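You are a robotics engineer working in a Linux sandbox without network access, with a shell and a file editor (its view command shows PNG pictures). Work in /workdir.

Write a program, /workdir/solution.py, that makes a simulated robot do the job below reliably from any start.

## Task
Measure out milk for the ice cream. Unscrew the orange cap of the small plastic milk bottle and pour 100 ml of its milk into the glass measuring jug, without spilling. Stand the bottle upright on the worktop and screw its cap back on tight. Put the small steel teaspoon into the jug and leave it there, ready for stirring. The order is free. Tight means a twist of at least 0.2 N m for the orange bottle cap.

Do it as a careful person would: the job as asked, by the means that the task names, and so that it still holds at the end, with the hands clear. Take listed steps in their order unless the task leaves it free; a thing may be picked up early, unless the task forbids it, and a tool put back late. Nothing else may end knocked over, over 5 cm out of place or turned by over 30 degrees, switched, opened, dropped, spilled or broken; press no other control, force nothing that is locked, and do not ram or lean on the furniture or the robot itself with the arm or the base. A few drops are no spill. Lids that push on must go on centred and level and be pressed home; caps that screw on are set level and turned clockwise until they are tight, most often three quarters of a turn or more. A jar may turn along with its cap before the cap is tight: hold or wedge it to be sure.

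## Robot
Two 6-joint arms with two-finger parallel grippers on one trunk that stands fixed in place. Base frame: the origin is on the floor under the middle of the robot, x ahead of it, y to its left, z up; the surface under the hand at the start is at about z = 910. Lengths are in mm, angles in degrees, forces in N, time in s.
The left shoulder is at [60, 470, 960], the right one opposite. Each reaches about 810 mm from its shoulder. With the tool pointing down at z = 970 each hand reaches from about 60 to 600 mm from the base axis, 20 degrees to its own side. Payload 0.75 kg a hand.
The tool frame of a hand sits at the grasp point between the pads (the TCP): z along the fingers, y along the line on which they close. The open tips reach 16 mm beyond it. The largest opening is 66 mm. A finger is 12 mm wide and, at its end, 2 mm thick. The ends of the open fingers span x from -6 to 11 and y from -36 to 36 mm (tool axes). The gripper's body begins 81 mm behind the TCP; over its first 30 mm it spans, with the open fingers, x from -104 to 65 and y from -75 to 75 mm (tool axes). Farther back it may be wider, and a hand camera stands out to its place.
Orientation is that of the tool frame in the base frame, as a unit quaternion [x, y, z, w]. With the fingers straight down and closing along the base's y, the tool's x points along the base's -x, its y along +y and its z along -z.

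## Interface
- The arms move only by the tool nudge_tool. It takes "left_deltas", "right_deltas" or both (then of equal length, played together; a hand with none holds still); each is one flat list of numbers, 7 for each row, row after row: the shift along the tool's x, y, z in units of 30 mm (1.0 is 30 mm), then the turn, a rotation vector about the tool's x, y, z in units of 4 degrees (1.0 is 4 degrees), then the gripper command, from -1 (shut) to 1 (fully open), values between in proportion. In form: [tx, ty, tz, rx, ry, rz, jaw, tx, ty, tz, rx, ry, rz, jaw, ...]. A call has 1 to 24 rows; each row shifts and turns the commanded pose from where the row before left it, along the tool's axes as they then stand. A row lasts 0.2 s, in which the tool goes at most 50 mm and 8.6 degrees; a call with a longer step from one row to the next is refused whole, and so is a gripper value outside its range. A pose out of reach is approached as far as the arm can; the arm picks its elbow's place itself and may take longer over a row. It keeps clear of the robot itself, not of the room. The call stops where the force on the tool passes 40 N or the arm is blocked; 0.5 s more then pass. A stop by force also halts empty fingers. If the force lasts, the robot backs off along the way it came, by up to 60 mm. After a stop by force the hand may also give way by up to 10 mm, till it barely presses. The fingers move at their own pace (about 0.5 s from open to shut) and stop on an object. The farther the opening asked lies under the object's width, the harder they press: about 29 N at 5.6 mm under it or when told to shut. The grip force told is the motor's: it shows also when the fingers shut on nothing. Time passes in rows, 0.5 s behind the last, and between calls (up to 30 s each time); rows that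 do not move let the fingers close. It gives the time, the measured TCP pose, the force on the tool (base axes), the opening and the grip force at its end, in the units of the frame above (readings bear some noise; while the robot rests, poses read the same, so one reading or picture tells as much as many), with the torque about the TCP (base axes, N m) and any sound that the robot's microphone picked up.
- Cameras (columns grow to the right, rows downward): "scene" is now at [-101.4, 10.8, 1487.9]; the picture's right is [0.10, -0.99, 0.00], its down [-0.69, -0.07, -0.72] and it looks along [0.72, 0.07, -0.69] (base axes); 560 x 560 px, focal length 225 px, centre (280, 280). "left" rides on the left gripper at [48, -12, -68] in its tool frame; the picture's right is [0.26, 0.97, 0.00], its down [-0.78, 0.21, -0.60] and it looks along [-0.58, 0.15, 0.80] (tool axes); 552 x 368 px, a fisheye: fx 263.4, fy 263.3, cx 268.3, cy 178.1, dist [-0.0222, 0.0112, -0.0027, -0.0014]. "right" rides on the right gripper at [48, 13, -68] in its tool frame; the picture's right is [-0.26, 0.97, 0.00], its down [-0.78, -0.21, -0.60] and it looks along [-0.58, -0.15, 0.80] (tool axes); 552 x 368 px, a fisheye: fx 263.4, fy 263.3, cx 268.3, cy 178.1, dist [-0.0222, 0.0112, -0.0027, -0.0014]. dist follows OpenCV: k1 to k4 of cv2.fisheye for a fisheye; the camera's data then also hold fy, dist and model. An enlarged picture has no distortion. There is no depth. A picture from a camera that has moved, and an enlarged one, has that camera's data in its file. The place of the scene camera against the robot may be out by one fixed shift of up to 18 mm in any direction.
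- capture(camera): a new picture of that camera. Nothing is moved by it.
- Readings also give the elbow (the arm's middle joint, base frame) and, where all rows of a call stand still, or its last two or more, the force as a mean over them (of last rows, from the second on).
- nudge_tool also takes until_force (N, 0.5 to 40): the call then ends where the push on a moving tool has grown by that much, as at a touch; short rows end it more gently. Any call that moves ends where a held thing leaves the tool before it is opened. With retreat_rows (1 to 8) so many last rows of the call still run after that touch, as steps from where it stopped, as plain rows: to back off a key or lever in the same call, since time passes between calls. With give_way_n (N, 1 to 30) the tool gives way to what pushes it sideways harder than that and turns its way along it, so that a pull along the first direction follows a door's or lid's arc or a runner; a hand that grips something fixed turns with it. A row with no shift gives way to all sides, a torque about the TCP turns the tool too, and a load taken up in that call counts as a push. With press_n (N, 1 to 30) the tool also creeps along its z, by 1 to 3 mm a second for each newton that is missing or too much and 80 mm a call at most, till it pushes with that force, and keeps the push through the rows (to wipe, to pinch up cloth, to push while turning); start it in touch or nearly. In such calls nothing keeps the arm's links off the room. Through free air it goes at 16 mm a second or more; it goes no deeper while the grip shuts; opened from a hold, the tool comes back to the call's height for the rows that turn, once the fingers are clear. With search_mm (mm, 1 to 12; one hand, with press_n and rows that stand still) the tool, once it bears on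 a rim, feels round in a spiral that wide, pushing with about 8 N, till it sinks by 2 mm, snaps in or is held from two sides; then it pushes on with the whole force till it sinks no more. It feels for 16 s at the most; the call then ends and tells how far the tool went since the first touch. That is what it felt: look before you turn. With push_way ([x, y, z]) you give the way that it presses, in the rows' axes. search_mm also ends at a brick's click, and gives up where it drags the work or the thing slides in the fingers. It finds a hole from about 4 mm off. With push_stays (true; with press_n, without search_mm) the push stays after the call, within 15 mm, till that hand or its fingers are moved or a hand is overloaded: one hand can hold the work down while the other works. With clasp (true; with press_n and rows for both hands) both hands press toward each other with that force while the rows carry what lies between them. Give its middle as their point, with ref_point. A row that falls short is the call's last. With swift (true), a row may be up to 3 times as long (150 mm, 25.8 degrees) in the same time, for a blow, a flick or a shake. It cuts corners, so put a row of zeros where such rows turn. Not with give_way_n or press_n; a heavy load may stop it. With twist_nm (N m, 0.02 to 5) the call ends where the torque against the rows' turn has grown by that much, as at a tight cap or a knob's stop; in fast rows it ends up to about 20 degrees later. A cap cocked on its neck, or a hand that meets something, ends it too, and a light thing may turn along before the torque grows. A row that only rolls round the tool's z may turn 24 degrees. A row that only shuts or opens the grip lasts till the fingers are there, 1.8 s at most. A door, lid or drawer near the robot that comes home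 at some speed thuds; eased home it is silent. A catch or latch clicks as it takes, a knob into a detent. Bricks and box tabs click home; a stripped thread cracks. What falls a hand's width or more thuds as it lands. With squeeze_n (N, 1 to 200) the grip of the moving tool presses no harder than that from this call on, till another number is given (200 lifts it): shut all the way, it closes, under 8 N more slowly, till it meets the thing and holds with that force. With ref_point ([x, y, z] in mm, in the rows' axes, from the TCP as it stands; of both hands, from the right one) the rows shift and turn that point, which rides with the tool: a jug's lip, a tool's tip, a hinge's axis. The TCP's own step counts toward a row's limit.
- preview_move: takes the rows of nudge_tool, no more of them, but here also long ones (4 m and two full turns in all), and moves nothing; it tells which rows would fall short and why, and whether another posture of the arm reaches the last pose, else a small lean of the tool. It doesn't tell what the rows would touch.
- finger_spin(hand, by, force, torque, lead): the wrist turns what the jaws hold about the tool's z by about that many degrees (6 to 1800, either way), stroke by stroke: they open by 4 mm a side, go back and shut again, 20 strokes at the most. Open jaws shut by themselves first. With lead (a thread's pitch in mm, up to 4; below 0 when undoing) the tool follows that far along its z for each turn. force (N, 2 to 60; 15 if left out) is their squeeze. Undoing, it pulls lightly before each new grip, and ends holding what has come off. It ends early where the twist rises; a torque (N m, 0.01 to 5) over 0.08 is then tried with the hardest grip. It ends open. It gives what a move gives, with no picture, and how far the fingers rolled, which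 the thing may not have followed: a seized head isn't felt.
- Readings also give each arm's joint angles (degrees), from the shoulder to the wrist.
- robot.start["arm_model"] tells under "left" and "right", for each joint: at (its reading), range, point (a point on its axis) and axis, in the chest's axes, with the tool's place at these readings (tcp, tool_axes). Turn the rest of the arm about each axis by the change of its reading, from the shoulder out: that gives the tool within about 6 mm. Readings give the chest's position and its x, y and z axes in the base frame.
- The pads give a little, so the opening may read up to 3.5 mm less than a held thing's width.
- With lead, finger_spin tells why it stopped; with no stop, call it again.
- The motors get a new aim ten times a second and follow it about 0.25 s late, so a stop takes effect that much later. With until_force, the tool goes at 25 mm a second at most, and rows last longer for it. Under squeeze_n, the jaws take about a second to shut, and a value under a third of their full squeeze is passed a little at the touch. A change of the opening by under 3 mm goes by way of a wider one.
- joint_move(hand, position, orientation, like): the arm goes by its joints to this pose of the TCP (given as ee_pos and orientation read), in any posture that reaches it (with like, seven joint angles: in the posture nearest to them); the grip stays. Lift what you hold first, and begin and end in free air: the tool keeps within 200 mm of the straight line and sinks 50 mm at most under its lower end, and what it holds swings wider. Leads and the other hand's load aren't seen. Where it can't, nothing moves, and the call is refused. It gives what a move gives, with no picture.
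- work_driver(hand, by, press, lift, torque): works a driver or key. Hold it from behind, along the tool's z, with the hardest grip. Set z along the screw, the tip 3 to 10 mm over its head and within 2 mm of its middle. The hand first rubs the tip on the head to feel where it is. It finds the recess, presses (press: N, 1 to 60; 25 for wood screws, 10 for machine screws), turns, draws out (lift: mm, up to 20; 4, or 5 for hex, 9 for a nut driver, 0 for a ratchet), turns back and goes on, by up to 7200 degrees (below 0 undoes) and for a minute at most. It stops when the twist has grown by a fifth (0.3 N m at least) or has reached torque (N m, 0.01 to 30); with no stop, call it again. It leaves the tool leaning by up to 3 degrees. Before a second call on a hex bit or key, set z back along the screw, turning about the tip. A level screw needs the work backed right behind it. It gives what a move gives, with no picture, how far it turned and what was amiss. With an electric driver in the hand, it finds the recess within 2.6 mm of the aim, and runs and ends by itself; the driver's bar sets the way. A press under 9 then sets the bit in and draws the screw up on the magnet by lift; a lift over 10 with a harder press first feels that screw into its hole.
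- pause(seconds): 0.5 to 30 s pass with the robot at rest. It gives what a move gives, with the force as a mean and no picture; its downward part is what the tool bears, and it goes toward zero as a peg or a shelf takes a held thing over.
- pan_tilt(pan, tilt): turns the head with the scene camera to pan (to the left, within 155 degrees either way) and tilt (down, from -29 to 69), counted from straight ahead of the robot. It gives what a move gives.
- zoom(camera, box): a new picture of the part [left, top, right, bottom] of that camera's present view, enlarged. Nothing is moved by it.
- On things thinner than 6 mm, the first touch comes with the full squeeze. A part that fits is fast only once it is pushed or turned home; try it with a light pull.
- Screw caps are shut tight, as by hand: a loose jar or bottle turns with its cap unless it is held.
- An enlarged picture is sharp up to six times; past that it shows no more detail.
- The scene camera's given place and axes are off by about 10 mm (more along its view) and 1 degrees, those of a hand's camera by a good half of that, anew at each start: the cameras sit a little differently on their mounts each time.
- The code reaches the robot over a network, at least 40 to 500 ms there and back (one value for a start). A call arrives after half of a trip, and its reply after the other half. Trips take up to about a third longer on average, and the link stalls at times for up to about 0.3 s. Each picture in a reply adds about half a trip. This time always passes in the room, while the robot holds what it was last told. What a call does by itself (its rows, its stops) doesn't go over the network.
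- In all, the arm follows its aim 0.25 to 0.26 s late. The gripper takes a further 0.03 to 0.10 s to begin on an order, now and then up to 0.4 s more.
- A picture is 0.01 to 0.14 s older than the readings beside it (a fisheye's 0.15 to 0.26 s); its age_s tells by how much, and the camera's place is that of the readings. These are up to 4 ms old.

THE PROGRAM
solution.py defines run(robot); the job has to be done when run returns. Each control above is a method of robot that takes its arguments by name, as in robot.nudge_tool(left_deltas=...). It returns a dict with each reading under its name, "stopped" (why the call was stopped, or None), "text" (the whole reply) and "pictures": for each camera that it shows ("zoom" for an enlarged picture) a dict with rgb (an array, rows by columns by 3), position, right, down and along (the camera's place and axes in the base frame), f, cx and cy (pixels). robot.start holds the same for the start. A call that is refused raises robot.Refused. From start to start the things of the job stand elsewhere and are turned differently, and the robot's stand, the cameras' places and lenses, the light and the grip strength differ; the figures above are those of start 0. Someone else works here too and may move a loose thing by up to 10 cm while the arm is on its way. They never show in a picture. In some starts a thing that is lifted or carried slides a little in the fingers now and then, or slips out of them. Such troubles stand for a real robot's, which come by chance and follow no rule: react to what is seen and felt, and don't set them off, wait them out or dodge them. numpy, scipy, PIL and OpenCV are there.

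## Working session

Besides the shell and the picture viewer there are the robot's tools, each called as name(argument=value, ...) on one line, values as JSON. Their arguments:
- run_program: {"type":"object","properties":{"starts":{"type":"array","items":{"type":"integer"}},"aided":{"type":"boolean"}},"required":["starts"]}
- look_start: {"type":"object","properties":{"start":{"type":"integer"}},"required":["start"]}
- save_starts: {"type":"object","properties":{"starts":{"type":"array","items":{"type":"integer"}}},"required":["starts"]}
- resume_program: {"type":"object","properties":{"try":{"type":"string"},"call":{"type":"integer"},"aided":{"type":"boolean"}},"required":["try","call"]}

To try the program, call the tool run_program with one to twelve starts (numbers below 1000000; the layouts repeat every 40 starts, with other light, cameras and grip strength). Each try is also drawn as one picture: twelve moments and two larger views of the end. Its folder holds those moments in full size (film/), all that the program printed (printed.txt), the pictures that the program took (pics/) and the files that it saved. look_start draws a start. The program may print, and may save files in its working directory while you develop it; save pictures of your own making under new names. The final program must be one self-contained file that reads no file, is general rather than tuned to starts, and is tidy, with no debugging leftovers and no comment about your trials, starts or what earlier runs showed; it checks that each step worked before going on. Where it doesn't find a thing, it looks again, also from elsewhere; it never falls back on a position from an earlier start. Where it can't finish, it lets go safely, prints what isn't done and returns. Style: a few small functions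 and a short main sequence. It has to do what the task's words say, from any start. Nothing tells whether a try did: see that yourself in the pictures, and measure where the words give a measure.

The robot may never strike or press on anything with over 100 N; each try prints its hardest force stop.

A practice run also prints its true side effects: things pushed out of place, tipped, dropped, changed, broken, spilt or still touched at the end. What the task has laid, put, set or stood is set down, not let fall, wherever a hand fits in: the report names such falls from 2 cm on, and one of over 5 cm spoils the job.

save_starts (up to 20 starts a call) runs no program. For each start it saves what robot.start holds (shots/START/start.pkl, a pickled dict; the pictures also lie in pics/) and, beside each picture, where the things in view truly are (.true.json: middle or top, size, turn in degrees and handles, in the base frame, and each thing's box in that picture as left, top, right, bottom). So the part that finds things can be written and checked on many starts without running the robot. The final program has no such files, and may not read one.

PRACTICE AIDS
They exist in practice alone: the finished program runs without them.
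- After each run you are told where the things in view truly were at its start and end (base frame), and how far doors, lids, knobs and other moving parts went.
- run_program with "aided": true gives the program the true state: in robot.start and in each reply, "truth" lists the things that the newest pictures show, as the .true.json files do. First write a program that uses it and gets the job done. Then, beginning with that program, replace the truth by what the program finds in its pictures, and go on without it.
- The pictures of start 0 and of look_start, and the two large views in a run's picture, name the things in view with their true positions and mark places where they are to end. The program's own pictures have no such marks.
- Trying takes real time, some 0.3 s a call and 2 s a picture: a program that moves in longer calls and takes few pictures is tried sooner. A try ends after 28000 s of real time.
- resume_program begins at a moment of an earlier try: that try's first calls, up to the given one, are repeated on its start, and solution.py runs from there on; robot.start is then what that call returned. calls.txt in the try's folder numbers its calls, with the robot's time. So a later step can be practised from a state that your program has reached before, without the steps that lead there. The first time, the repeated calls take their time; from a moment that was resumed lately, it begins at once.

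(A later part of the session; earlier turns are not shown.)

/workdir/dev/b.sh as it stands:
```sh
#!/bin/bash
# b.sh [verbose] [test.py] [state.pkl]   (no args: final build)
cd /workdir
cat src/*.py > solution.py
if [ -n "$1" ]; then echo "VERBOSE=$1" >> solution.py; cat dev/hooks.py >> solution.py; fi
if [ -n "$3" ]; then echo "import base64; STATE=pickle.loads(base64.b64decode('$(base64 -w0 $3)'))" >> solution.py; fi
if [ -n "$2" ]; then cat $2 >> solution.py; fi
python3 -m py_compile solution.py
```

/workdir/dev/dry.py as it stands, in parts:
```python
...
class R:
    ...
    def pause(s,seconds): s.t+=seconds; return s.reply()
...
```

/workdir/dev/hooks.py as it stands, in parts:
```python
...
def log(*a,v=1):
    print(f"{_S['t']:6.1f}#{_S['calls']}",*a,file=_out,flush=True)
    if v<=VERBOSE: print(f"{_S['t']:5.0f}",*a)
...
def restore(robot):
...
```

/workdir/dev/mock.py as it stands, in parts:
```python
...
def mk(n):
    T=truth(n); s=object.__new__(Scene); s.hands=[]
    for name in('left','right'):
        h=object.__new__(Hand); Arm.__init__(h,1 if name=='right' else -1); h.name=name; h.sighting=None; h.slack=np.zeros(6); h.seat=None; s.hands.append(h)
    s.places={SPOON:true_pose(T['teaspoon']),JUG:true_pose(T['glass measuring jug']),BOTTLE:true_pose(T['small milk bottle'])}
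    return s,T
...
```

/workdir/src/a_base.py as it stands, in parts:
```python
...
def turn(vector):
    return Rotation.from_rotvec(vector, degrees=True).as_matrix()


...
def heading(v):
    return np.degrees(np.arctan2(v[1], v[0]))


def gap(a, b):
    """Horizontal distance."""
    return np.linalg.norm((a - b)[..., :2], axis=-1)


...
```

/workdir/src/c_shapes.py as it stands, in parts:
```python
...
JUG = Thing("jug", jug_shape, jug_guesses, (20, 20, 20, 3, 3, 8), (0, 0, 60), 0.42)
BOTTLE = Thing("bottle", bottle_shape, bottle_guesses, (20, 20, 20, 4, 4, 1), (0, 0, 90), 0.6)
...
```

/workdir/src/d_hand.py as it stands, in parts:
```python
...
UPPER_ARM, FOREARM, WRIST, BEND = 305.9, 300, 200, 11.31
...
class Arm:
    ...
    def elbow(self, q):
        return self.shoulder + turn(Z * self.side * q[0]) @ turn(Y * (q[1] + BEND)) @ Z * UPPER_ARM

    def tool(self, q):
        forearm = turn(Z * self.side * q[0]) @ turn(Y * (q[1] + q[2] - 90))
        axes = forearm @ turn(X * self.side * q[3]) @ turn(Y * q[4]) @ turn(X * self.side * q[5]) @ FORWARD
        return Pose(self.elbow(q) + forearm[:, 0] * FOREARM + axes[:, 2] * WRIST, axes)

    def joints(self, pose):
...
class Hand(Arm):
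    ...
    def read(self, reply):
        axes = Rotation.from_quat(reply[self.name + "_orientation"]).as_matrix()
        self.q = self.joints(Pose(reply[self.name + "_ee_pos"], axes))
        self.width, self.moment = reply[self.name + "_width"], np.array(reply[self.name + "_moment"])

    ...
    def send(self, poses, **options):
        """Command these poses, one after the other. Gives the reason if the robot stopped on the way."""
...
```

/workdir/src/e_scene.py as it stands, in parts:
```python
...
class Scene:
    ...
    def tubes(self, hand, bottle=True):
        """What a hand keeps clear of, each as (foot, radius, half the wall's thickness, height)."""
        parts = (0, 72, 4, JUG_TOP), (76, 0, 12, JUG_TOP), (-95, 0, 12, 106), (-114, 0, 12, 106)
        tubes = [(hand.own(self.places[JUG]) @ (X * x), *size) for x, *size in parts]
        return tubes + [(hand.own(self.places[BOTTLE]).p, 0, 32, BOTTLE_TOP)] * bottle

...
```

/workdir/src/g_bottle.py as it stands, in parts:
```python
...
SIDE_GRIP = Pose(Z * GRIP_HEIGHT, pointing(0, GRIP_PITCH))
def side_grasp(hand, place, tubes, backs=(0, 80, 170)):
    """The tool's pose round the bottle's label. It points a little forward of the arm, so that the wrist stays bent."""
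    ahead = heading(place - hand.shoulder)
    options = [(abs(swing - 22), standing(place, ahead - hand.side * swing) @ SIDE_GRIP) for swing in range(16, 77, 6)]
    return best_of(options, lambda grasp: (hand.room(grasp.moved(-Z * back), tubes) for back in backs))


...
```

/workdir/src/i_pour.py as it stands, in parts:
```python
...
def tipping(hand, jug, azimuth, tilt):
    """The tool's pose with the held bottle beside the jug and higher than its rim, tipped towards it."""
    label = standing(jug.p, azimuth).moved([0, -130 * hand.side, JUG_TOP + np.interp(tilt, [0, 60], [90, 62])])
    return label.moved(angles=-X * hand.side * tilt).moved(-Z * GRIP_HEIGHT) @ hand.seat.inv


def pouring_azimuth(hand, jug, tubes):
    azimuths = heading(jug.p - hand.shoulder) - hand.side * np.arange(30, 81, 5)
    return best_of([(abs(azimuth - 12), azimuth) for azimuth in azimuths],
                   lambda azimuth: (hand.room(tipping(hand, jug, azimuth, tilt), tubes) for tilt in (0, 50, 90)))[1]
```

```bash
cd /workdir && for r in 031_start0 031_start26 031_start15; do echo $r; grep -A7 "grip -1 5" runs/$r/log.txt | grep -v "fit \|seat\|find" | cut -c1-175 | head -14; done; ls runs | tr '\n' ' '
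```

```text
031_start0
  94.7#69 r grip -1 59.0
  97.6#71 r p=[ 663.9 -248.9 1002.6] dp=[ 0.9  0.1 -3.5] dR=[ 0.4  0.3 -0.1] q=[  29   30   88 -112   34  125] F=[7.9, 5.1, -7.3] M=[0.02, -0.07, -0.17] w=59.7
  99.7#73 r p=[ 664.2 -249.9 1022.4] dp=[  0.2  -1.5 -11.5] dR=[-0.5  1.  -0.2] q=[  29   28   86 -104   33  115] F=[1.6, 0.4, -13.0] M=[-0.14, -0.23, -0.23] w=59.7
 100.7#74 r p=[ 664.3 -249.4 1016.3] dp=[ 0.3 -1.   0.4] dR=[ 0.  0. -0.] q=[  29   29   87 -108   33  120] F=[1.8, -0.1, 1.3] M=[0.17, 0.26, 0.29] w=59.7
--
 130.6#104 r grip -1 59.4
 133.0#106 r p=[ 666.6 -251.4  993.9] dp=[  0.1  -0.2 -12.7] dR=[-0.1  1.1  0.1] q=[  29   31   88 -111   34  124] F=[0.3, 1.9, -13.2] M=[-0.15, -0.24, -0.24] w=59.4
 136.0#108 r p=[ 667.4 -254.4 1115.8] dp=[ 0.9 -3.1 -0.8] dR=[-0.2  0.1 -0.7] q=[ 29  23  77 -82  32  89] F=[2.8, 1.6, -11.8] M=[-0.01, -0.09, 0.38] w=59.4
--
 195.6#150 l grip -1 59.0
 199.7#152 r p=[ 413.4 -182.4 1137.2] dp=[ 1.  -0.4  0.2] dR=[-0.5 -0.2 -0.3] q=[ 40  27  37   1 119  21] F=[-16.1, -15.3, -15.1] M=[0.27, -0.21, 0.06] w=66.1
 204.7#153 r p=[ 413.7 -180.6 1127.1] dp=[ 1.3  1.4 -4.9] dR=[-0.6 -0.   0.1] q=[ 41  26  41   1 116 160] F=[5.3, 5.5, -1.2] M=[0.12, 0.03, 0.1] w=66.1
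 206.7#155 r p=[ 412.2 -192.2 1116.7] dp=[ 1.6 -2.4 -0. ] dR=[-0.4 -0.2 -0.7] q=[ 40  22  50   1 111 161] F=[18.6, 16.2, 12.6] M=[-0.26, 0.16, 0.02] w=66.1
031_start26
 165.5#102 r grip -1 59.0
 168.0#104 r p=[ 413.2 -168.8  999.7] dp=[-0.2 -0.9 -8.5] dR=[-0.9  0.9 -0. ] q=[  55    3  132 -134   46  144] F=[-1.3, 0.8, -14.8] M=[0.15, -0.44, -0.17] w=59.0
 171.1#106 r p=[ 412.7 -168.3 1117.7] dp=[-0.7 -0.4 -0.4] dR=[-0.1 -0.  -0.2] q=[  55  -10  121 -108   39  111] F=[0.0, 1.3, -13.0] M=[-0.01, -0.29, -0.4] w=59.0
--
 228.3#146 r grip -1 58.5
 231.2#148 l p=[ 402.2  179.1 1135.5] dp=[ 1.8  1.9 -1.5] dR=[ 0.2  0.2 -0.1] q=[ 41  25  42  -1 114 -19] F=[-17.5, 16.3, -16.2] M=[-0.23, -0.26, -0.01] w=66.1
 236.3#149 l p=[ 402.3  175.9 1128.8] dp=[ 1.9 -1.3 -3.2] dR=[ 0.3 -0.1 -0. ] q=[  42   24   44   -1  112 -158] F=[17.1, -15.5, 11.8] M=[0.19, 0.3, 0.05] w=66.1
 238.3#151 l p=[ 395.6  182.8 1119.5] dp=[-0.1 -0.6  1. ] dR=[ 0.1 -0.2 -0.3] q=[  42   20   52   -1  108 -158] F=[18.3, -17.7, 12.5] M=[0.23, 0.31, 0.04] w=66.1
031_start15
 182.3#127 r grip -1 58.8
 184.7#129 r p=[ 644.4 -303.4  994.3] dp=[  0.8  -0.3 -13.3] dR=[0.  1.6 0. ] q=[  23   23  101 -127   30  139] F=[0.2, 1.1, -12.6] M=[0.05, 0.01, -0.08] w=58.8
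 187.6#131 r p=[ 643.9 -307.4 1117.8] dp=[ 0.4 -4.3  0.2] dR=[ 0.1  0.1 -1. ] q=[ 23  14  91 -92  24 100] F=[1.4, 1.1, -11.3] M=[-0.18, -0.12, -0.31] w=58.8
--
 233.2#167 r grip -1 58.9
 235.8#169 l p=[ 397.6  172.6 1133.8] dp=[-1.5 -2.9 -3.2] dR=[-0.   0.4 -0.4] q=[ 42  24  42   5 116 -18] F=[-16.3, 14.9, -14.4] M=[-0.25, -0.18, -0.07] w=66.0
 240.6#170 l p=[ 398.4  171.7 1128.1] dp=[-0.8 -3.8 -3.9] dR=[ 0.2  0.3 -0.2] q=[  42   24   44    5  114 -158] F=[10.8, -9.5, 4.4] M=[0.04, -0.06, 0.02] w=66.0
 242.1#172 l p=[ 397.3  183.4 1119.6] dp=[ 1.2 -0.2 -0.1] dR=[ 0.   0.3 -0.2] q=[  41   20   51    5  110 -158] F=[18.3, -16.1, 11.4] M=[0.19, 0.2, -0.02] w=66.0
002_start1 004_start3 005_start0 006_start0 007_start0 008_start0 009_start3 010_start0 011_start0 012_start0 013_start0 014_start0 015_start0 016_start0 017_start0 018_start0 019_start0 020_start0 021_start0 022_start0 023_start0 024_start41 024_start42 024_start45 024_start50 024_start55 024_start60 024_start62 024_start67 025_start0 025_start3 026_start0 027_start0 027_start26 027_start39 028_start0 028_start26 028_start39 029_start0 029_start26 029_start39 030_start0 030_start1 030_start15 030_start26 030_start39 030_start4 031_start0 031_start15 031_start26 
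```

View /workdir/runs/031_start0/film.png

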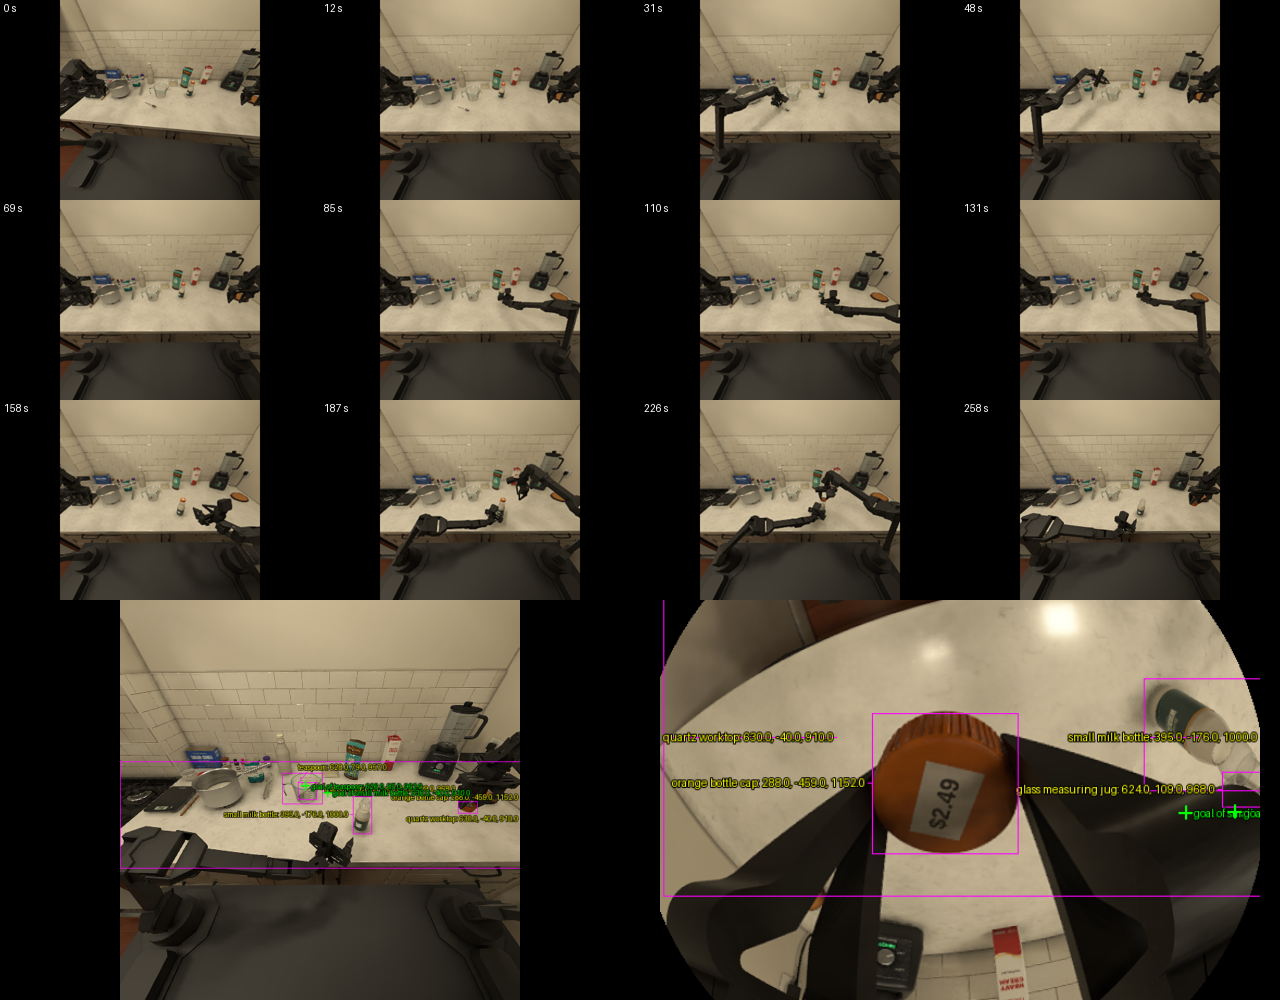

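```bash
cd /workdir && ls runs/018_start0 runs/017_start0 runs/016_start0 | head -30; for r in 012 013 014 015 016 017 018; do echo $r; head -8 runs/${r}_start0/printed.txt | cut -c1-200; done
```

```text
runs/016_start0:
calls.txt
film
film.png
log.pkl
m2b.pkl
pics
printed.txt
solution.py

runs/017_start0:
calls.txt
film
film.png
log.pkl
m3.pkl
m4.pkl
pics
printed.txt
solution.py

runs/018_start0:
calls.txt
film
film.png
log.pkl
m3.pkl
m4.pkl
pics
printed.txt
012
 114.6 l lift p=[ 362.5  116.6 1101.8] dp=[-0.4  0.9  1.9] dR=[0.1 0.1 0.1] q=[ 50  24  48  -2 108 147] F=[-13.4  17.3 -13.6] Mz=-0.05 w=38.8 g=28.7  
 114.6 r  p=[381.  112.7 974.5] dp=[-0.1  2.2 -2.8] dR=[-0.6 -0.   0.4] q=[  71   37   82 -112   36  125] F=[-1.7 -2.4  3.7] Mz=-0.04 w=58.7 g=28.6  
 116.0 l lift p=[ 362.6  116.1 1104. ] dp=[-0.3  0.3  0.1] dR=[0.1 0.1 0.1] q=[ 50  25  47  -2 109 147] F=[-14.5  18.4 -14.5] Mz=-0.05 w=38.8 g=28.5  
 116.0 r  p=[381.  112.7 974.5] dp=[-0.1  2.2 -2.8] dR=[-0.6 -0.   0.4] q=[  71   37   82 -112   36  125] F=[-1.6 -2.1  3.2] Mz=0.01 w=58.7 g=29.5  
 117.3 l lift p=[ 362.3  116.1 1108.3] dp=[-0.6  0.4  0.4] dR=[0.1 0.1 0.2] q=[ 50  25  46  -2 110 147] F=[-14.8  17.8 -13.7] Mz=-0.07 w=38.8 g=28.6  
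 117.3 r  p=[381.  112.7 974.5] dp=[-0.1  2.2 -2.8] dR=[-0.6 -0.   0.4] q=[  71   37   82 -112   36  125] F=[-1.4 -2.1  2.7] Mz=0.01 w=58.7 g=29.3  
 118.7 l lift p=[ 362.7  116.  1111.7] dp=[-0.3  0.2 -0.2] dR=[0.3 0.1 0. ] q=[ 50  26  44  -2 111 147] F=[-15.1  19.3 -14.8] Mz=-0.01 w=38.8 g=29.0  
 118.7 r  p=[381.  112.7 974.5] dp=[-0.1  2.2 -2.8] dR=[-0.6 -0.   0.4] q=[  71   37   82 -112   36  125] F=[-1.7 -1.7  2.7] Mz=0.01 w=58.7 g=29.4  
013
 120.2 l up p=[ 362.4  115.7 1148.7] dp=[ 0.1 -0.7 -2.7] dR=[ 0.2 -0.1 -0.4] q=[ 50  35  19  -2 127 146] F=[-7.   9.8 -8.2] Mz=-0.01 w=38.8 g=28.7  
MARK m2 120.2
 127.7 l view p=[ 428.4  290.3 1052.5] dp=[-1.6  0.3  2.5] dR=[-0.4 -0.4  0.4] q=[ 25   3  89   2  80 -19] F=[15.1 -9.5  5. ] Mz=0.03 w=38.8 g=28.6  
PIC before
 131.3 r lift p=[ 383.9  113.6 1016.2] dp=[  2.8   0.9 -18.3] dR=[-1.6  0.8 -0.3] q=[ 70  33  78 -99  34 110] F=[ 2.2  2.9 -7.5] Mz=0.31 w=57.4 g=27.9  
 136.1 r at p=[ 647.6  -33.7 1020.3] dp=[-3.9  6.3 12.3] dR=[ 0.8 -1.2  0.1] q=[ 49  57  35 -76  50  85] F=[-8.7  0.  12.2] Mz=-0.35 w=53.3 g=24.6  
 139.0 r th20 p=[ 650.5  -51.8 1024.3] dp=[-1.   1.3 19.1] dR=[ 3.6 -2.  -0.3] q=[ 48  57  36 -79  53  70] F=[-7.4 -7.6 -1.2] Mz=0.12 w=51.9 g=25.2 stopped in row 1 (right hand): the force on the tool
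 141.8 r th40 p=[ 649.4  -55.  1024.4] dp=[-2.1  4.6 10. ] dR=[ 1.3 -1.1  0.1] q=[ 49  60  30 -79  58  47] F=[-6.2 -4.9  1.3] Mz=0.24 w=41.7 g=28.8  ['stops so far: 1, the hardest at 40 N']
014
 120.2 l up p=[ 362.1  115.5 1149.5] dp=[-0.3 -0.8 -1.8] dR=[ 0.1 -0.2 -0.3] q=[ 50  36  18  -2 127 146] F=[-3.3  6.  -3.6] Mz=-0.02 w=38.8 g=29.3  
MARK m2 120.2
 127.4 l view p=[ 428.8  289.7 1052.5] dp=[-1.2 -0.3  2.5] dR=[-0.4 -0.5  0.6] q=[ 25   3  89   2  80 -19] F=[14.3 -8.2  6. ] Mz=0.04 w=38.8 g=28.5  
PIC before
every row is in reach
 131.9 r lift p=[ 386.7  115.  1095. ] dp=[  5.7   2.1 -19.6] dR=[-2.  1. -1.] q=[ 70  30  69 -77  35  84] F=[ -0.7  -5.8 -10.7] Mz=0.37 w=30.4 g=29.0  
Traceback (most recent call last):
015
   TRUE [('small ', [357.0, 118.0, 1000.0], 33.0, 0), ('orange', [424.0, 291.0, 1045.0], -174.0, 12), ('teaspo', [464.0, 175.0, 917.0], -118.0, 0), ('glass ', [625.0, 109.0, 968.0], -84.0, 0)]
 130.2 r lift p=[379.9 113.2 974.3] dp=[ -1.3   0.3 -10.1] dR=[-1.2  0.3  0. ] q=[  71   37   81 -110   36  123] F=[-2.3 -7.5 -5.4] Mz=-0.19 w=58.8 g=28.9  
   TRUE [('small ', [356.0, 119.0, 1000.0], 33.0, 0), ('orange', [424.0, 291.0, 1045.0], -174.0, 12), ('teaspo', [464.0, 175.0, 917.0], -118.0, 0), ('glass ', [625.0, 109.0, 968.0], -84.0, 0)]
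 131.3 r lift p=[380.3 113.5 974.7] dp=[ -0.9   0.6 -19.7] dR=[-1.7  0.6  0.2] q=[  71   37   81 -108   35  121] F=[  0.    0.7 -12.8] Mz=-0.24 w=58.8 g=28.8  
   TRUE [('small ', [357.0, 119.0, 1001.0], 33.0, 1), ('orange', [424.0, 291.0, 1045.0], -174.0, 12), ('teaspo', [464.0, 175.0, 917.0], -118.0, 0), ('glass ', [625.0, 109.0, 968.0], -84.0, 0)]
 133.3 r lift p=[ 382.4  112.9 1013.4] dp=[1.3 0.1 8.9] dR=[ 0.7 -0.1 -0.3] q=[  71   34   80 -105   35  118] F=[-1.   1.1 -9. ] Mz=-0.13 w=59.4 g=28.5  
   TRUE [('small ', [358.0, 118.0, 1000.0], 31.0, 0), ('orange', [424.0, 291.0, 1045.0], -174.0, 12), ('teaspo', [464.0, 175.0, 917.0], -118.0, 0), ('glass ', [625.0, 109.0, 968.0], -84.0, 0)]
 134.4 r lift p=[ 383.2  113.2 1015.3] dp=[2.  0.3 0.8] dR=[ 0.3 -0.  -0.2] q=[  71   34   79 -104   35  116] F=[ -2.1  -2.4 -10.8] Mz=-0.23 w=59.4 g=29.1  
016
 133.8 r lift p=[ 382.   111.8 1016.3] dp=[ 0.8 -1.1 -1.1] dR=[-0.   0.6 -0.1] q=[  71   33   80 -103   34  115] F=[  7.6  21.  -10. ] Mz=-0.23 w=58.5 g=29.2  
   TRUE [('small ', [356.0, 116.0, 1018.0], 32.0, 2), ('orange', [424.0, 291.0, 1045.0], -174.0, 12), ('teaspo', [464.0, 175.0, 917.0], -118.0, 0), ('glass ', [625.0, 109.0, 968.0], -84.0, 0)]
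 135.6 r grip p=[ 382.   110.7 1028.6] dp=[ 0.8 -2.1 11.1] dR=[ 0.9  0.1 -0. ] q=[  70   32   80 -103   34  115] F=[ 3.5 13.4 -5.6] Mz=-0.22 w=66.0 g=0.1  
 139.9 r down p=[380.5 113.2 988. ] dp=[-0.6  0.4 10.6] dR=[ 1.1 -0.1  0.1] q=[  71   36   81 -111   36  125] F=[-0.7  1.1 -7. ] Mz=-0.13 w=66.0 g=0.0  
 141.4 r grip p=[381.8 112.4 989.6] dp=[ 0.7 -0.5 12.1] dR=[ 1.5  0.3 -0.3] q=[  71   36   81 -111   36  125] F=[ 2.   6.2 -1.8] Mz=-0.06 w=59.1 g=29.5  
   TRUE [('small ', [358.0, 118.0, 1001.0], 31.0, 0), ('orange', [423.0, 292.0, 1045.0], -174.0, 12), ('teaspo', [464.0, 175.0, 917.0], -118.0, 0), ('glass ', [625.0, 109.0, 968.0], -84.0, 0)]
MARK m2b 141.4
 144.8 r lift p=[ 382.5  112.6 1018. ] dp=[ 1.3 -0.2  0.5] dR=[ 0.1 -0.  -0.1] q=[  71   33   79 -103   34  115] F=[  1.7   7.8 -12.2] Mz=-0.33 w=59.1 g=29.1  
017
 145.1 r lift p=[ 382.5  111.5 1017.2] dp=[ 0.4 -0.6 -0.1] dR=[-0.1 -0.1 -0.2] q=[  71   33   80 -103   34  115] F=[ 9.3 21.5 -8.6] Mz=0.31 w=58.9 g=29.2  
   TRUE [('small ', [359.0, 117.0, 1029.0], 30.0, 1), ('orange', [423.0, 292.0, 1046.0], -174.0, 12), ('teaspo', [464.0, 175.0, 917.0], -118.0, 0), ('glass ', [625.0, 109.0, 968.0], -84.0, 0)]
 148.2 r lift p=[ 383.8  111.7 1127.4] dp=[ 1.7 -0.4  0.2] dR=[ 0.   0.4 -0.6] q=[ 71  28  67 -74  35  81] F=[ 8.  25.9 -3.3] Mz=-0.36 w=58.9 g=28.9  
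   TRUE [('small ', [360.0, 117.0, 1140.0], 30.0, 1), ('orange', [423.0, 292.0, 1046.0], -174.0, 12), ('teaspo', [464.0, 175.0, 917.0], -118.0, 0), ('glass ', [625.0, 109.0, 968.0], -84.0, 0)]
 152.2 r at p=[ 576.3   37.8 1106.5] dp=[-40.5  55.2   9.6] dR=[0.2 0.2 9.6] q=[ 56  57  17 -61  55  61] F=[ -6.9 -13.5  -2.7] Mz=0.39 w=58.9 g=28.4  
 154.4 r th10 p=[ 594.8   19.4 1098.3] dp=[-26.3  49.8  -4.7] dR=[ 3.7 -2.1  6.8] q=[ 55  59  18 -66  56  60] F=[-5.4 -5.3 16.7] Mz=-0.13 w=59.0 g=28.9  
 156.2 r th20 p=[ 598.7   26.9 1036.8] dp=[-26.9  69.  -70.7] dR=[9.8 3.  6.7] q=[ 55  64  16 -64  56  57] F=[ 0.3  1.8 -3.3] Mz=0.27 w=58.7 g=27.9  ['right hand out of reach, approached as far as the
 158.7 r th30 p=[ 616.2   -3.8 1045.9] dp=[-14.   48.6 -63.9] dR=[11.2  3.   4.1] q=[ 53  61  20 -66  58  51] F=[-12.5 -15.7  -0.2] Mz=0.36 w=58.5 g=28.3  
018
 145.2 r lift p=[ 382.4  112.2 1019.7] dp=[ 0.3 -0.1  2.5] dR=[ 0.3  0.2 -0.1] q=[  71   33   79 -103   34  115] F=[ -4.6 -11.4  -2.1] Mz=0.35 w=59.0 g=29.4  
   TRUE [('small ', [359.0, 117.0, 1031.0], 30.0, 1), ('orange', [423.0, 292.0, 1046.0], -174.0, 12), ('teaspo', [464.0, 175.0, 917.0], -118.0, 0), ('glass ', [625.0, 109.0, 968.0], -84.0, 0)]
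 148.4 r lift p=[ 384.2  110.8 1126.3] dp=[ 2.2 -1.5 -0.9] dR=[-0.2  0.1 -0.7] q=[ 70  28  67 -75  35  82] F=[ 8.8 26.6 -1.9] Mz=-0.34 w=59.0 g=29.1  
   TRUE [('small ', [360.0, 117.0, 1139.0], 29.0, 1), ('orange', [423.0, 292.0, 1046.0], -174.0, 12), ('teaspo', [464.0, 175.0, 917.0], -118.0, 0), ('glass ', [625.0, 109.0, 968.0], -84.0, 0)]
 152.6 r at p=[ 679.8  -65.9 1106.9] dp=[ 4.  -0.3 -7.1] dR=[-0.5  1.  -0.5] q=[ 40  47  35 -52  35  55] F=[-22.4 -20.8  -8.4] Mz=0.0 w=59.0 g=29.2  
 156.0 r th30 p=[ 675.7  -62.4 1094.4] dp=[-0.1  3.1 -6.6] dR=[-0.3  0.4  0.6] q=[ 42  49  36 -64  38  37] F=[21.  20.2 -1.7] Mz=-0.32 w=59.0 g=29.2  
 158.9 r th55 p=[ 675.5  -65.2 1093.7] dp=[-0.3  0.4  3.5] dR=[ 0.2 -0.4  0.4] q=[ 44  51  36 -75  41  23] F=[-0.9 -1.4  2. ] Mz=0.22 w=59.0 g=28.7  
MARK m3 158.9
```

```bash
cd /workdir && sed -n '9,60p' runs/018_start0/printed.txt | grep -v TRUE | cut -c1-140 | tail -12; head -12 runs/019_start0/printed.txt | grep -v TRUE| cut -c1-140
cat > dev/u3.py <<'E'
def test(robot):
    S=restore(robot); scene=S['scene']; h=scene.hands[0]; h.read(robot.start)
    start=h.command
    def st(tag): 
        L=_S['last']; log(tag,'cmdq',h.joints(h.command)[:3],'q',h.q[:3],'z',round(h.tool(h.q).p[2],1),'F',L['left_force'],'M',L['left_moment'],v=0)
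    robot.pause(seconds=.5); st('rest')
    for z in range(10,111,10):
        r=h.send([start+Z*(z-5),start+Z*z]); st(z)
        if r: break
E
dev/b.sh 0 dev/u3.py runs/031_start0/m1.pkl
```

```text
 160.8 r th60 p=[ 675.3  -64.3 1087.5] dp=[-0.5  1.2 -0.5] dR=[ 0.  -0.2  0.5] q=[ 44  51  37 -78  42  21] F=[3.6 1.9 1.9] Mz=0.34 w=59.0 g=
 166.4 r th64 p=[ 675.2  -63.8 1086.8] dp=[-0.6  1.8 -1.2] dR=[-0.1 -0.3  0.3] q=[ 44  52  36 -80  42  18] F=[-16.1 -17.6  -2.5] Mz=0.34 w=5
 172.3 r th68 p=[ 675.2  -63.7 1086.7] dp=[-0.6  1.8 -1.3] dR=[-0.2  0.1  0.2] q=[ 44  52  36 -80  43  15] F=[-12.  -14.6  -2.8] Mz=0.36 w=5
 177.8 r th71 p=[ 675.1  -63.3 1087.3] dp=[-0.7  2.2 -0.7] dR=[ 0.1 -0.2  0.4] q=[ 44  52  37 -82  43  14] F=[2.2 0.3 1.2] Mz=0.4 w=59.0 g=2
 183.4 r th74 p=[ 675.1  -63.  1087.3] dp=[-0.7  2.6 -0.7] dR=[-0.1 -0.1  0.5] q=[ 44  52  37 -83  43  11] F=[-13.4 -13.7  -2.6] Mz=0.14 w=5
 189.0 r th77 p=[ 675.3  -63.1 1088.2] dp=[-0.5  2.5  0.2] dR=[ 0.1 -0.3  0.7] q=[ 44  52  37 -85  43  10] F=[5.9 4.9 1.4] Mz=0.19 w=59.0 g=
PIC after
 196.2 r th55 p=[ 677.4  -63.8 1082.1] dp=[ 1.6  1.7 -8.1] dR=[-0.6  0.5 -0.1] q=[ 44  52  35 -74  42  22] F=[  1.6   2.3 -10. ] Mz=-0.2 w=5
 198.3 r th30 p=[ 676.2  -66.8 1101.6] dp=[ 0.4 -1.2  0.6] dR=[-0.2  0.4 -0.5] q=[ 42  49  34 -63  40  36] F=[15.5 16.2 -5.6] Mz=-0.32 w=58.
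 200.6 r th0 p=[ 675.6  -67.8 1113.2] dp=[-0.2 -2.2 -0.8] dR=[-0.2  0.6 -0.4] q=[ 40  45  38 -54  34  57] F=[12.9 12.7 -6.4] Mz=0.09 w=57.9 
PIC upright
MARK m4 200.6
[{'name': 'small milk bottle', 'centre': [656.0, -55.0, 1132.0], 'size': [63.0, 62.0, 180.0], 'yaw': 5.0, 'tilt': 1, 'foot_top_z': [1041.0, 
 209.3 r back p=[ 377.1  104.1 1117.8] dp=[-3.9 -7.9  5.8] dR=[0.6 0.1 0.3] q=[ 71  25  73 -81  33  89] F=[ 8.  23.2 -2. ] Mz=-0.16 w=58.9 g
 212.3 r pre p=[ 378.6  110.7 1004.5] dp=[-2.4 -1.3 -7.5] dR=[-1.3 -0.3  0.9] q=[  71   33   81 -106   34  117] F=[ -6.9 -16.1  -0.8] Mz=0.1
 213.2 r down p=[379.7 112.8 996.7] dp=[-1.3  0.8 -0.3] dR=[0.2 0.2 0.5] q=[  71   35   81 -109   35  121] F=[ -5.4 -13.2   2.3] Mz=0.27 w=5
 214.3 r down p=[380.2 113.5 995.3] dp=[-0.8  1.5  3.3] dR=[0.5 0.1 0.4] q=[  71   35   81 -109   35  122] F=[-0.6 -3.7  2.4] Mz=0.27 w=58.2
 215.6 r down p=[379.7 113.2 991.2] dp=[-1.3  1.2  4.2] dR=[ 0.8 -0.3  0.6] q=[  71   35   82 -111   35  125] F=[0.9 3.6 5.4] Mz=0.07 w=58.2
 217.0 r down p=[379.4 113.2 991.3] dp=[-1.6  1.2  9.3] dR=[ 0.8 -0.6  0.6] q=[  71   35   82 -112   36  125] F=[-1.   2.2  6. ] Mz=-0.18 w=
 218.7 r grip p=[380.4 111.7 984.2] dp=[ 1.  -1.5 -7.1] dR=[-0.8  0.1 -0. ] q=[  71   36   82 -112   36  125] F=[0.6 2.8 4. ] Mz=-0.18 w=66.
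```

resume_program(try="031_start0", call=176, aided=true)

```text
start 0: the program ran to its end; ended at 254 s after 12 calls; force stops 0; side effects: small milk is still touched; small milk/cap is still touched; picture: runs/032_start0/film.png
truly, at the start (base frame, mm): small milk bottle middle [647.0, -234.0, 1000.0], turned -5.0 degrees; glass measuring jug middle [625.0, 109.0, 968.0], turned -84.0 degrees; quartz worktop top [630.0, -40.0, 910.0], turned -90.0 degrees; teaspoon middle [464.0, 175.0, 917.0], turned -118.0 degrees; steel pot middle [661.0, 466.0, 1000.0], turned -64.0 degrees; orange bottle cap middle [647.0, -234.0, 1085.0], turned -5.0 degrees; top left drawer unit drawer middle [472.0, 622.0, 779.0], slid to 0.0 (shut 0.0, open 475.0)
truly, at the end (base frame, mm): small milk bottle middle [398.0, -185.0, 1057.0], turned 17.0 degrees; glass measuring jug middle [624.0, 108.0, 968.0], turned -85.0 degrees; quartz worktop top [630.0, -40.0, 910.0], turned -90.0 degrees; teaspoon middle [627.0, 79.0, 957.0], turned 119.0 degrees; orange bottle cap middle [286.0, -459.0, 1151.0], turned 124.0 degrees; latex finger cot middle [766.0, 1.0, 916.0], turned -28.0 degrees; sealed sugar pouch middle [843.0, -203.0, 1033.0], turned -132.0 degrees
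truly, parts that move: top left drawer unit drawer slides from 0 (shut) to 475 (open) mm: 0 at the start, 0 to 0 on the way, 0 at the end
  242 rest cmdq [69.9 50.9 54.2] q [69.9 51.4 54.3] z 982.0 F [-2.4, 1.1, 3.0] M [0.0, -0.03, -0.02]
  243 10 cmdq [69.9 50.2 53.6] q [69.9 51.4 53.9] z 981.5 F [-3.5, 3.6, -0.8] M [-0.11, -0.13, 0.25]
  244 20 cmdq [69.9 49.6 52.8] q [69.9 51.4 53.4] z 981.2 F [-3.2, 2.2, -2.7] M [-0.15, -0.15, 0.35]
  245 30 cmdq [69.9 49.  52. ] q [69.9 51.4 52.7] z 981.4 F [-2.6, 6.4, -5.7] M [0.0, -0.13, 0.14]
  246 40 cmdq [69.9 48.5 51. ] q [69.9 51.5 51.9] z 982.4 F [-3.4, 4.9, -7.7] M [0.02, -0.13, 0.04]
  247 50 cmdq [69.9 48.  49.9] q [69.9 51.4 50.9] z 987.1 F [-0.3, 2.7, -9.7] M [-0.06, -0.09, -0.16]
  248 60 cmdq [69.9 47.7 48.7] q [69.9 51.4 49.8] z 991.4 F [1.6, -0.4, -11.9] M [-0.07, -0.07, -0.36]
  249 70 cmdq [69.9 47.4 47.4] q [69.9 51.4 48.4] z 998.3 F [0.7, -3.5, -12.3] M [-0.07, -0.09, -0.37]
  250 80 cmdq [69.9 47.1 45.9] q [69.9 51.5 46.7] z 1004.8 F [1.2, -5.8, -13.5] M [-0.11, -0.09, -0.36]
  251 90 cmdq [69.9 47.  44.2] q [69.9 51.4 45.4] z 1011.7 F [2.9, -6.8, -14.6] M [-0.12, -0.1, -0.34]
  252 100 cmdq [69.9 47.  42.3] q [69.9 51.5 43.4] z 1021.7 F [3.0, -8.2, -13.2] M [-0.14, -0.13, -0.32]
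  254 110 cmdq [69.9 47.1 40.2] q [69.8 51.6 40.9] z 1034.6 F [3.6, -6.3, -13.3] M [-0.13, -0.14, -0.26]
```

```bash
cd /workdir && cat > dev/u3.py <<'E'
def test(robot):
    S=restore(robot); scene=S['scene']; h=scene.hands[0]; h.read(robot.start)
    def st(tag): 
        L=_S['last']; F=np.array(L['left_force']); P=h.tool(h.q); ax=turn(Z*h.side*h.q[0])@Y
        t=[round(float(ax@(np.cross(P.p-o,F)/1000+L['left_moment'])),1) for o in (h.shoulder,h.elbow(h.q))]
        log(tag,(h.joints(h.command)-h.q)[1:3],h.q[1:3],round(P.p[2]),F.round(),t,v=0)
    q=h.joints(h.command)
    for d in np.r_[2:9.1:.7,12:28:4]:
        r=h.send([h.tool(q-[0,d-.3,0,0,0,0]),h.tool(q-[0,d,0,0,0,0])]); st(round(d,1))
        if r: break
E
dev/b.sh 0 dev/u3.py runs/031_start0/m1.pkl
```

```text
(no output)
```

resume_program(try="031_start0", call=176)

```text
start 0: the program ran to its end; ended at 248 s after 7 calls; force stops 1, the hardest at 40 N; side effects: small milk is still touched; small milk/cap is still touched; picture: runs/033_start0/film.png
truly, at the start (base frame, mm): small milk bottle middle [647.0, -234.0, 1000.0], turned -5.0 degrees; glass measuring jug middle [625.0, 109.0, 968.0], turned -84.0 degrees; quartz worktop top [630.0, -40.0, 910.0], turned -90.0 degrees; teaspoon middle [464.0, 175.0, 917.0], turned -118.0 degrees; steel pot middle [661.0, 466.0, 1000.0], turned -64.0 degrees; orange bottle cap middle [647.0, -234.0, 1085.0], turned -5.0 degrees; top left drawer unit drawer middle [472.0, 622.0, 779.0], slid to 0.0 (shut 0.0, open 475.0)
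truly, at the end (base frame, mm): small milk bottle middle [396.0, -175.0, 1003.0], turned 17.0 degrees; glass measuring jug middle [624.0, 108.0, 968.0], turned -85.0 degrees; quartz worktop top [630.0, -40.0, 910.0], turned -90.0 degrees; teaspoon middle [627.0, 79.0, 957.0], turned 119.0 degrees; orange bottle cap middle [287.0, -459.0, 1151.0], turned 129.0 degrees; latex finger cot middle [766.0, 1.0, 916.0], turned -28.0 degrees; sealed sugar pouch middle [843.0, -203.0, 1033.0], turned -132.0 degrees
truly, parts that move: top left drawer unit drawer slides from 0 (shut) to 475 (open) mm: 0 at the start, 0 to 0 on the way, 0 at the end
  242 2.0 [-2.4 -0.2] [51.3 54.4] 982 [  4. -16.  -6.] [5.1, 1.0]
  243 2.7 [-3.1 -0.3] [51.3 54.5] 982 [  8. -23.  -7.] [5.9, 0.5]
  244 3.4 [-3.6 -0.4] [51.1 54.6] 982 [  3.  -4. -11.] [8.0, 4.4]
  245 4.1 [-4.3 -0.3] [51.1 54.5] 983 [  6. -18. -14.] [10.8, 4.3]
  246 4.8 [-4.9 -0.4] [51.  54.6] 983 [ 11. -30. -16.] [12.4, 3.5]
  247 5.5 [-5.6 -0.2] [51.  54.4] 983 [ 12. -30. -18.] [14.0, 4.5]
  248 STOPPED stopped in row 2 (left hand): the force on the tool passed its limit at 40 N (the readings are from after the 
  248 6.2 [0. 0.] [50.9 54.5] 985 [ 1. -1.  0.] [-0.1, -0.2]
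```

```bash
cd /workdir && cat > /tmp/w.py <<'E'
exec(open('/workdir/dev/mock.py').read().split("if __name__")[0])
def W(h,p): return gap(p@(-Z*WRIST),h.shoulder)
out=[]
for n in range(40):
    s,T=mk(n); J=s.places[JUG]; B=s.places[BOTTLE]
    P,H=sorted(s.hands,key=lambda h:gap(h.shoulder,J.p)); t=s.tubes(P,False)
    P.seat=SIDE_GRIP.inv; az=pouring_azimuth(P,J,t)
    f=[(side_grasp(k,B.p,t)) for k in(P,H)]
    w=T['quartz worktop']
    out.append(f"{n} e{w['top'][0]-380:.0f} {P.name[0]} f{W(P,f[0][1]):.0f}/{f[0][0]:.0f} {W(H,f[1][1]):.0f}/{f[1][0]:.0f} D{gap(J.p,P.shoulder):.0f} sw{P.side*(heading(J.p-P.shoulder)-az):.0f} W{W(P,tipping(P,J,az,0)):.0f},{W(P,tipping(P,J,az,78)):.0f}")
for a,b in zip(out[::2],out[1::2]): print(a.ljust(62),b)
E
python3 /tmp/w.py
```

```text
Traceback (most recent call last):
  File "/tmp/w.py", line 9, in <module>
    w=T['quartz worktop']
      ~^^^^^^^^^^^^^^^^^^
KeyError: 'quartz worktop'
```

```bash
cd /workdir && sed -i "s/w=T\['quartz worktop'\]/w=[v for k,v in T.items() if 'top' in v][0] if any('top' in v for v in T.values()) else {'top':[380]}/" /tmp/w.py && python3 /tmp/w.py
```

```text
0 e250 l f739/-57 457/14 D686 sw45 W458,490                    1 e250 r f318/14 777/-57 D664 sw30 W430,450
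2 e300 l f437/14 487/14 D687 sw40 W454,483                     3 e250 l f496/14 352/14 D646 sw45 W419,451
4 e0 l f565/14 428/14 D584 sw40 W351,381                       5 e250 l f544/14 425/14 D629 sw40 W396,425
6 e0 l f520/14 318/14 D702 sw50 W481,516                       7 e250 l f688/-57 439/14 D670 sw45 W442,475
8 e300 l f531/14 439/14 D644 sw35 W410,435                     9 e250 l f543/14 406/14 D621 sw40 W388,418
10 e250 l f522/14 353/14 D598 sw50 W378,414                    11 e250 l f533/14 477/14 D601 sw40 W369,398
12 e0 l f508/14 403/14 D673 sw45 W445,478                      13 e250 l f553/14 381/14 D699 sw50 W478,513
14 e250 l f570/11 542/14 D624 sw40 W392,421                    15 e300 r f412/6 775/-57 D629 sw30 W395,416
16 e250 l f535/14 428/14 D658 sw45 W430,462                    17 e250 l f590/-9 484/14 D650 sw45 W423,455
18 e250 l f558/14 391/14 D653 sw45 W425,458                    19 e250 l f438/14 388/14 D593 sw40 W360,390
20 e250 r f387/14 742/-57 D678 sw30 W444,464                   21 e250 l f552/14 375/14 D675 sw40 W443,472
22 e250 l f511/14 397/14 D578 sw35 W343,369                    23 e250 r f440/14 796/-57 D671 sw30 W436,457
24 e250 l f728/-57 430/14 D566 sw50 W347,383                   25 e250 l f634/-57 456/14 D709 sw50 W488,523
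26 e250 r f273/14 573/14 D681 sw30 W447,468                    27 e250 r f435/14 814/-57 D715 sw30 W481,501
28 e250 r f437/14 668/-57 D711 sw30 W476,497                   29 e250 l f560/14 429/14 D598 sw45 W371,404
30 e250 r f419/14 719/-57 D710 sw30 W476,497                   31 e250 l f568/14 390/14 D646 sw50 W426,461
32 e250 l f807/-57 371/14 D694 sw50 W473,508                   33 e250 l f729/-57 396/14 D688 sw50 W467,502
34 e250 r f282/14 626/-57 D677 sw30 W443,464                   35 e0 r f402/14 663/-57 D704 sw30 W470,490
36 e250 l f551/12 398/14 D671 sw50 W451,486                    37 e250 l f751/-57 395/14 D696 sw45 W468,500
38 e250 l f691/-57 401/14 D658 sw55 W448,485                   39 e250 l f577/-3 511/14 D613 sw45 W385,418
```

```bash
cd /workdir && grep -n -B9 -A9 "held thing left" runs/031_start15/log.txt | cut -c1-190; grep -n "seat " runs/031_start0/log.txt | cut -c1-170
```

```text
54-  89.2#63 r p=[400.6 -56.8 933.6] dp=[ 0.3 -0.  -1.4] dR=[-0.1 -0.1  0.1] q=[ 51  40  55   1  87 -48] F=[4.7, 5.2, 5.9] M=[-0.23, 0.34, 0.01] w=26.2
55-  90.0#64 r p=[400.9 -56.8 931. ] dp=[ 0.6 -0.1  1. ] dR=[-0.1 -0.2  0.1] q=[ 51  40  55   1  86 -48] F=[10.6, 11.5, 14.5] M=[-0.29, 0.47, 0.03] w=26.0
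56-  90.8#65 r p=[401.  -56.8 931. ] dp=[ 0.7 -0.1  6. ] dR=[ 0.1 -0.4  0.1] q=[ 51  39  56   1  86 -48] F=[9.4, 11.1, 19.3] M=[-0.35, 0.58, 0.05] w=26.4
57-  91.6#66 r touch True [ 0.4 -0.2  5. ]
58-  92.6#67 r p=[400.5 -56.4 930.9] dp=[-0.5  0.4 -0.1] dR=[0.1 0.1 0. ] q=[ 51  39  56   1  86 -48] F=[0.4, -0.2, 8.6] M=[-0.28, 0.32, 0.03] w=7.4
59-  93.8#68 r grip -1 7.4
60-  95.2#69 r p=[400.2 -57.3 964.8] dp=[-0.3 -0.9 -6.1] dR=[-0.5  0.4 -0. ] q=[ 51  39  49   1  93 -48] F=[-5.1, -6.5, -8.4] M=[0.33, -0.09, 0.06] w=7.4
61-  97.8#70 TEXT ['heard: thud']
62-  97.8#70 r p=[ 338.4 -134.3 1164. ] dp=[3.  1.3 1.5] dR=[-0.1  0.1 -0.1] q=[ 50  25  35   1 122 -48] F=[4.6, 4.6, -3.0] M=[0.11, -0.23, -0.04] w=0.0
63:  98.8#71 STOPPED stopped in row 2 (right hand): the held thing left the tool; the commanded pose is now the measured one
64-  98.8#71 r p=[ 336.7 -136.4 1168.9] dp=[0. 0. 0.] dR=[0. 0. 0.] q=[ 50  23  36   1 121 -47] F=[-14.8, -19.6, -18.3] M=[0.29, -0.12, 0.02] w=0.0
65- 102.5#72 r p=[ 297.2 -470.6 1161.4] dp=[-2.8 -0.6  1.4] dR=[ 0.5 -1.7  0.9] q=[ -1 -21  92   2 109   0] F=[10.4, 0.8, 10.2] M=[0.1, 0.34, 0.1] w=66.0
66- 102.5#73 find jug 0.76 [ 582.7 -135.3  910. ] r[   0.     0.  -111.5] ng jug:[606.0, -120.0, 968.0],-111.0,0
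67- 102.5#74 find bottle 0.78 [ 619.1 -289.7  908. ] r[-0.3 -0.2  0.2] bottle:[630.0, -294.0, 1000.0],-89.0,0
68- 102.5#75 find teaspoon 0 None aspoon:[395.0, -236.0, 917.0],139.0,5
69- 102.5#78 find teaspoon 0.76 [ 427.3 -272.   914.4] r[ -0.2   0.1 137.9] aspoon:[395.0, -236.0, 917.0],139.0,5
70- 115.5#79 r p=[ 440.3 -274.9 1156.8] dp=[-1.   2.2 -3.2] dR=[-0.1  1.  -0. ] q=[  27   22   41    2  119 -110] F=[-20.4, -11.3, -17.1] M=[0.07, 0.09, -0.01] w=66.0
71- 117.5#80 r p=[ 440.2 -274.2 1023.8] dp=[-1.1  3.  -2.2] dR=[-0.1  0.5  0.2] q=[  27   14   79    2   89 -110] F=[17.4, 8.6, 4.7] M=[-0.09, 0.25, 0.0] w=66.0
72- 117.5#81 find teaspoon 0.82 [ 449.9 -283.8  910.7] r[  0.3   0.  138.9] aspoon:[395.0, -236.0, 917.0],139.0,5
67:  94.7#70 r seat True 59.0 (array([ 3.3,  0.1, 66.9]), array([ 0.4,  1.3, -0.1])) bottle:[647.0, -235.0, 1000.0],-5.0,0
70:  97.6#72 r seat False 59.7 (array([ 3.3,  0. , 93.9]), array([-0.1,  0.8, -0.1])) bottle:[648.0, -235.0, 1000.0],-3.0,0
109: 130.6#105 r seat True 59.4 (array([ 4.4,  0.2, 67.5]), array([-0.2,  0.9,  0. ])) bottle:[648.0, -236.0, 1000.0],-4.0,0
112: 133.0#107 r seat True 59.4 (array([ 4.4,  0.2, 67.4]), array([-0.3,  1.2,  0. ])) bottle:[649.0, -236.0, 1018.0],-4.0,1
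115: 136.0#109 r seat True 59.4 (array([ 4.4,  0.1, 67.5]), array([-0.3,  1.2,  0. ])) bottle:[649.0, -239.0, 1142.0],-4.0,1
118: 140.7#111 r seat True 59.4 (array([ 4.5,  0.2, 67.5]), array([-0.2,  1.3,  0. ])) bottle:[394.0, -181.0, 1147.0],15.0,1
166: 195.6#151 l seat True 59.0 (array([ 2.6, -0.5, 66.5]), array([-0.2, -0.1,  0. ])) bottle:[397.0, -175.0, 1000.0],15.0,0
180: 214.1#164 r capseat 39.2 [-1.  -0.6  8.6] le cap:[398.0, -176.0, 1085.0],15.0,0 bottle:[398.0, -176.0, 1000.0],15.0,0
187: 232.1#172 r capseat 38.7 [-0.7 -0.   7.3] le cap:[374.0, -185.0, 1128.0],-30.0,2 bottle:[396.0, -178.0, 1001.0],15.0,1
195: 243.9#178 l seat True 59.0 (array([ 3.1, -0.4, 66.8]), array([-0.1,  0.6,  0. ])) bottle:[396.0, -178.0, 1002.0],15.0,2
199: 246.3#180 l seat True 59.0 (array([ 3.2, -0.4, 66.7]), array([-0.,  1.,  0.])) bottle:[398.0, -180.0, 1014.0],15.0,3
```

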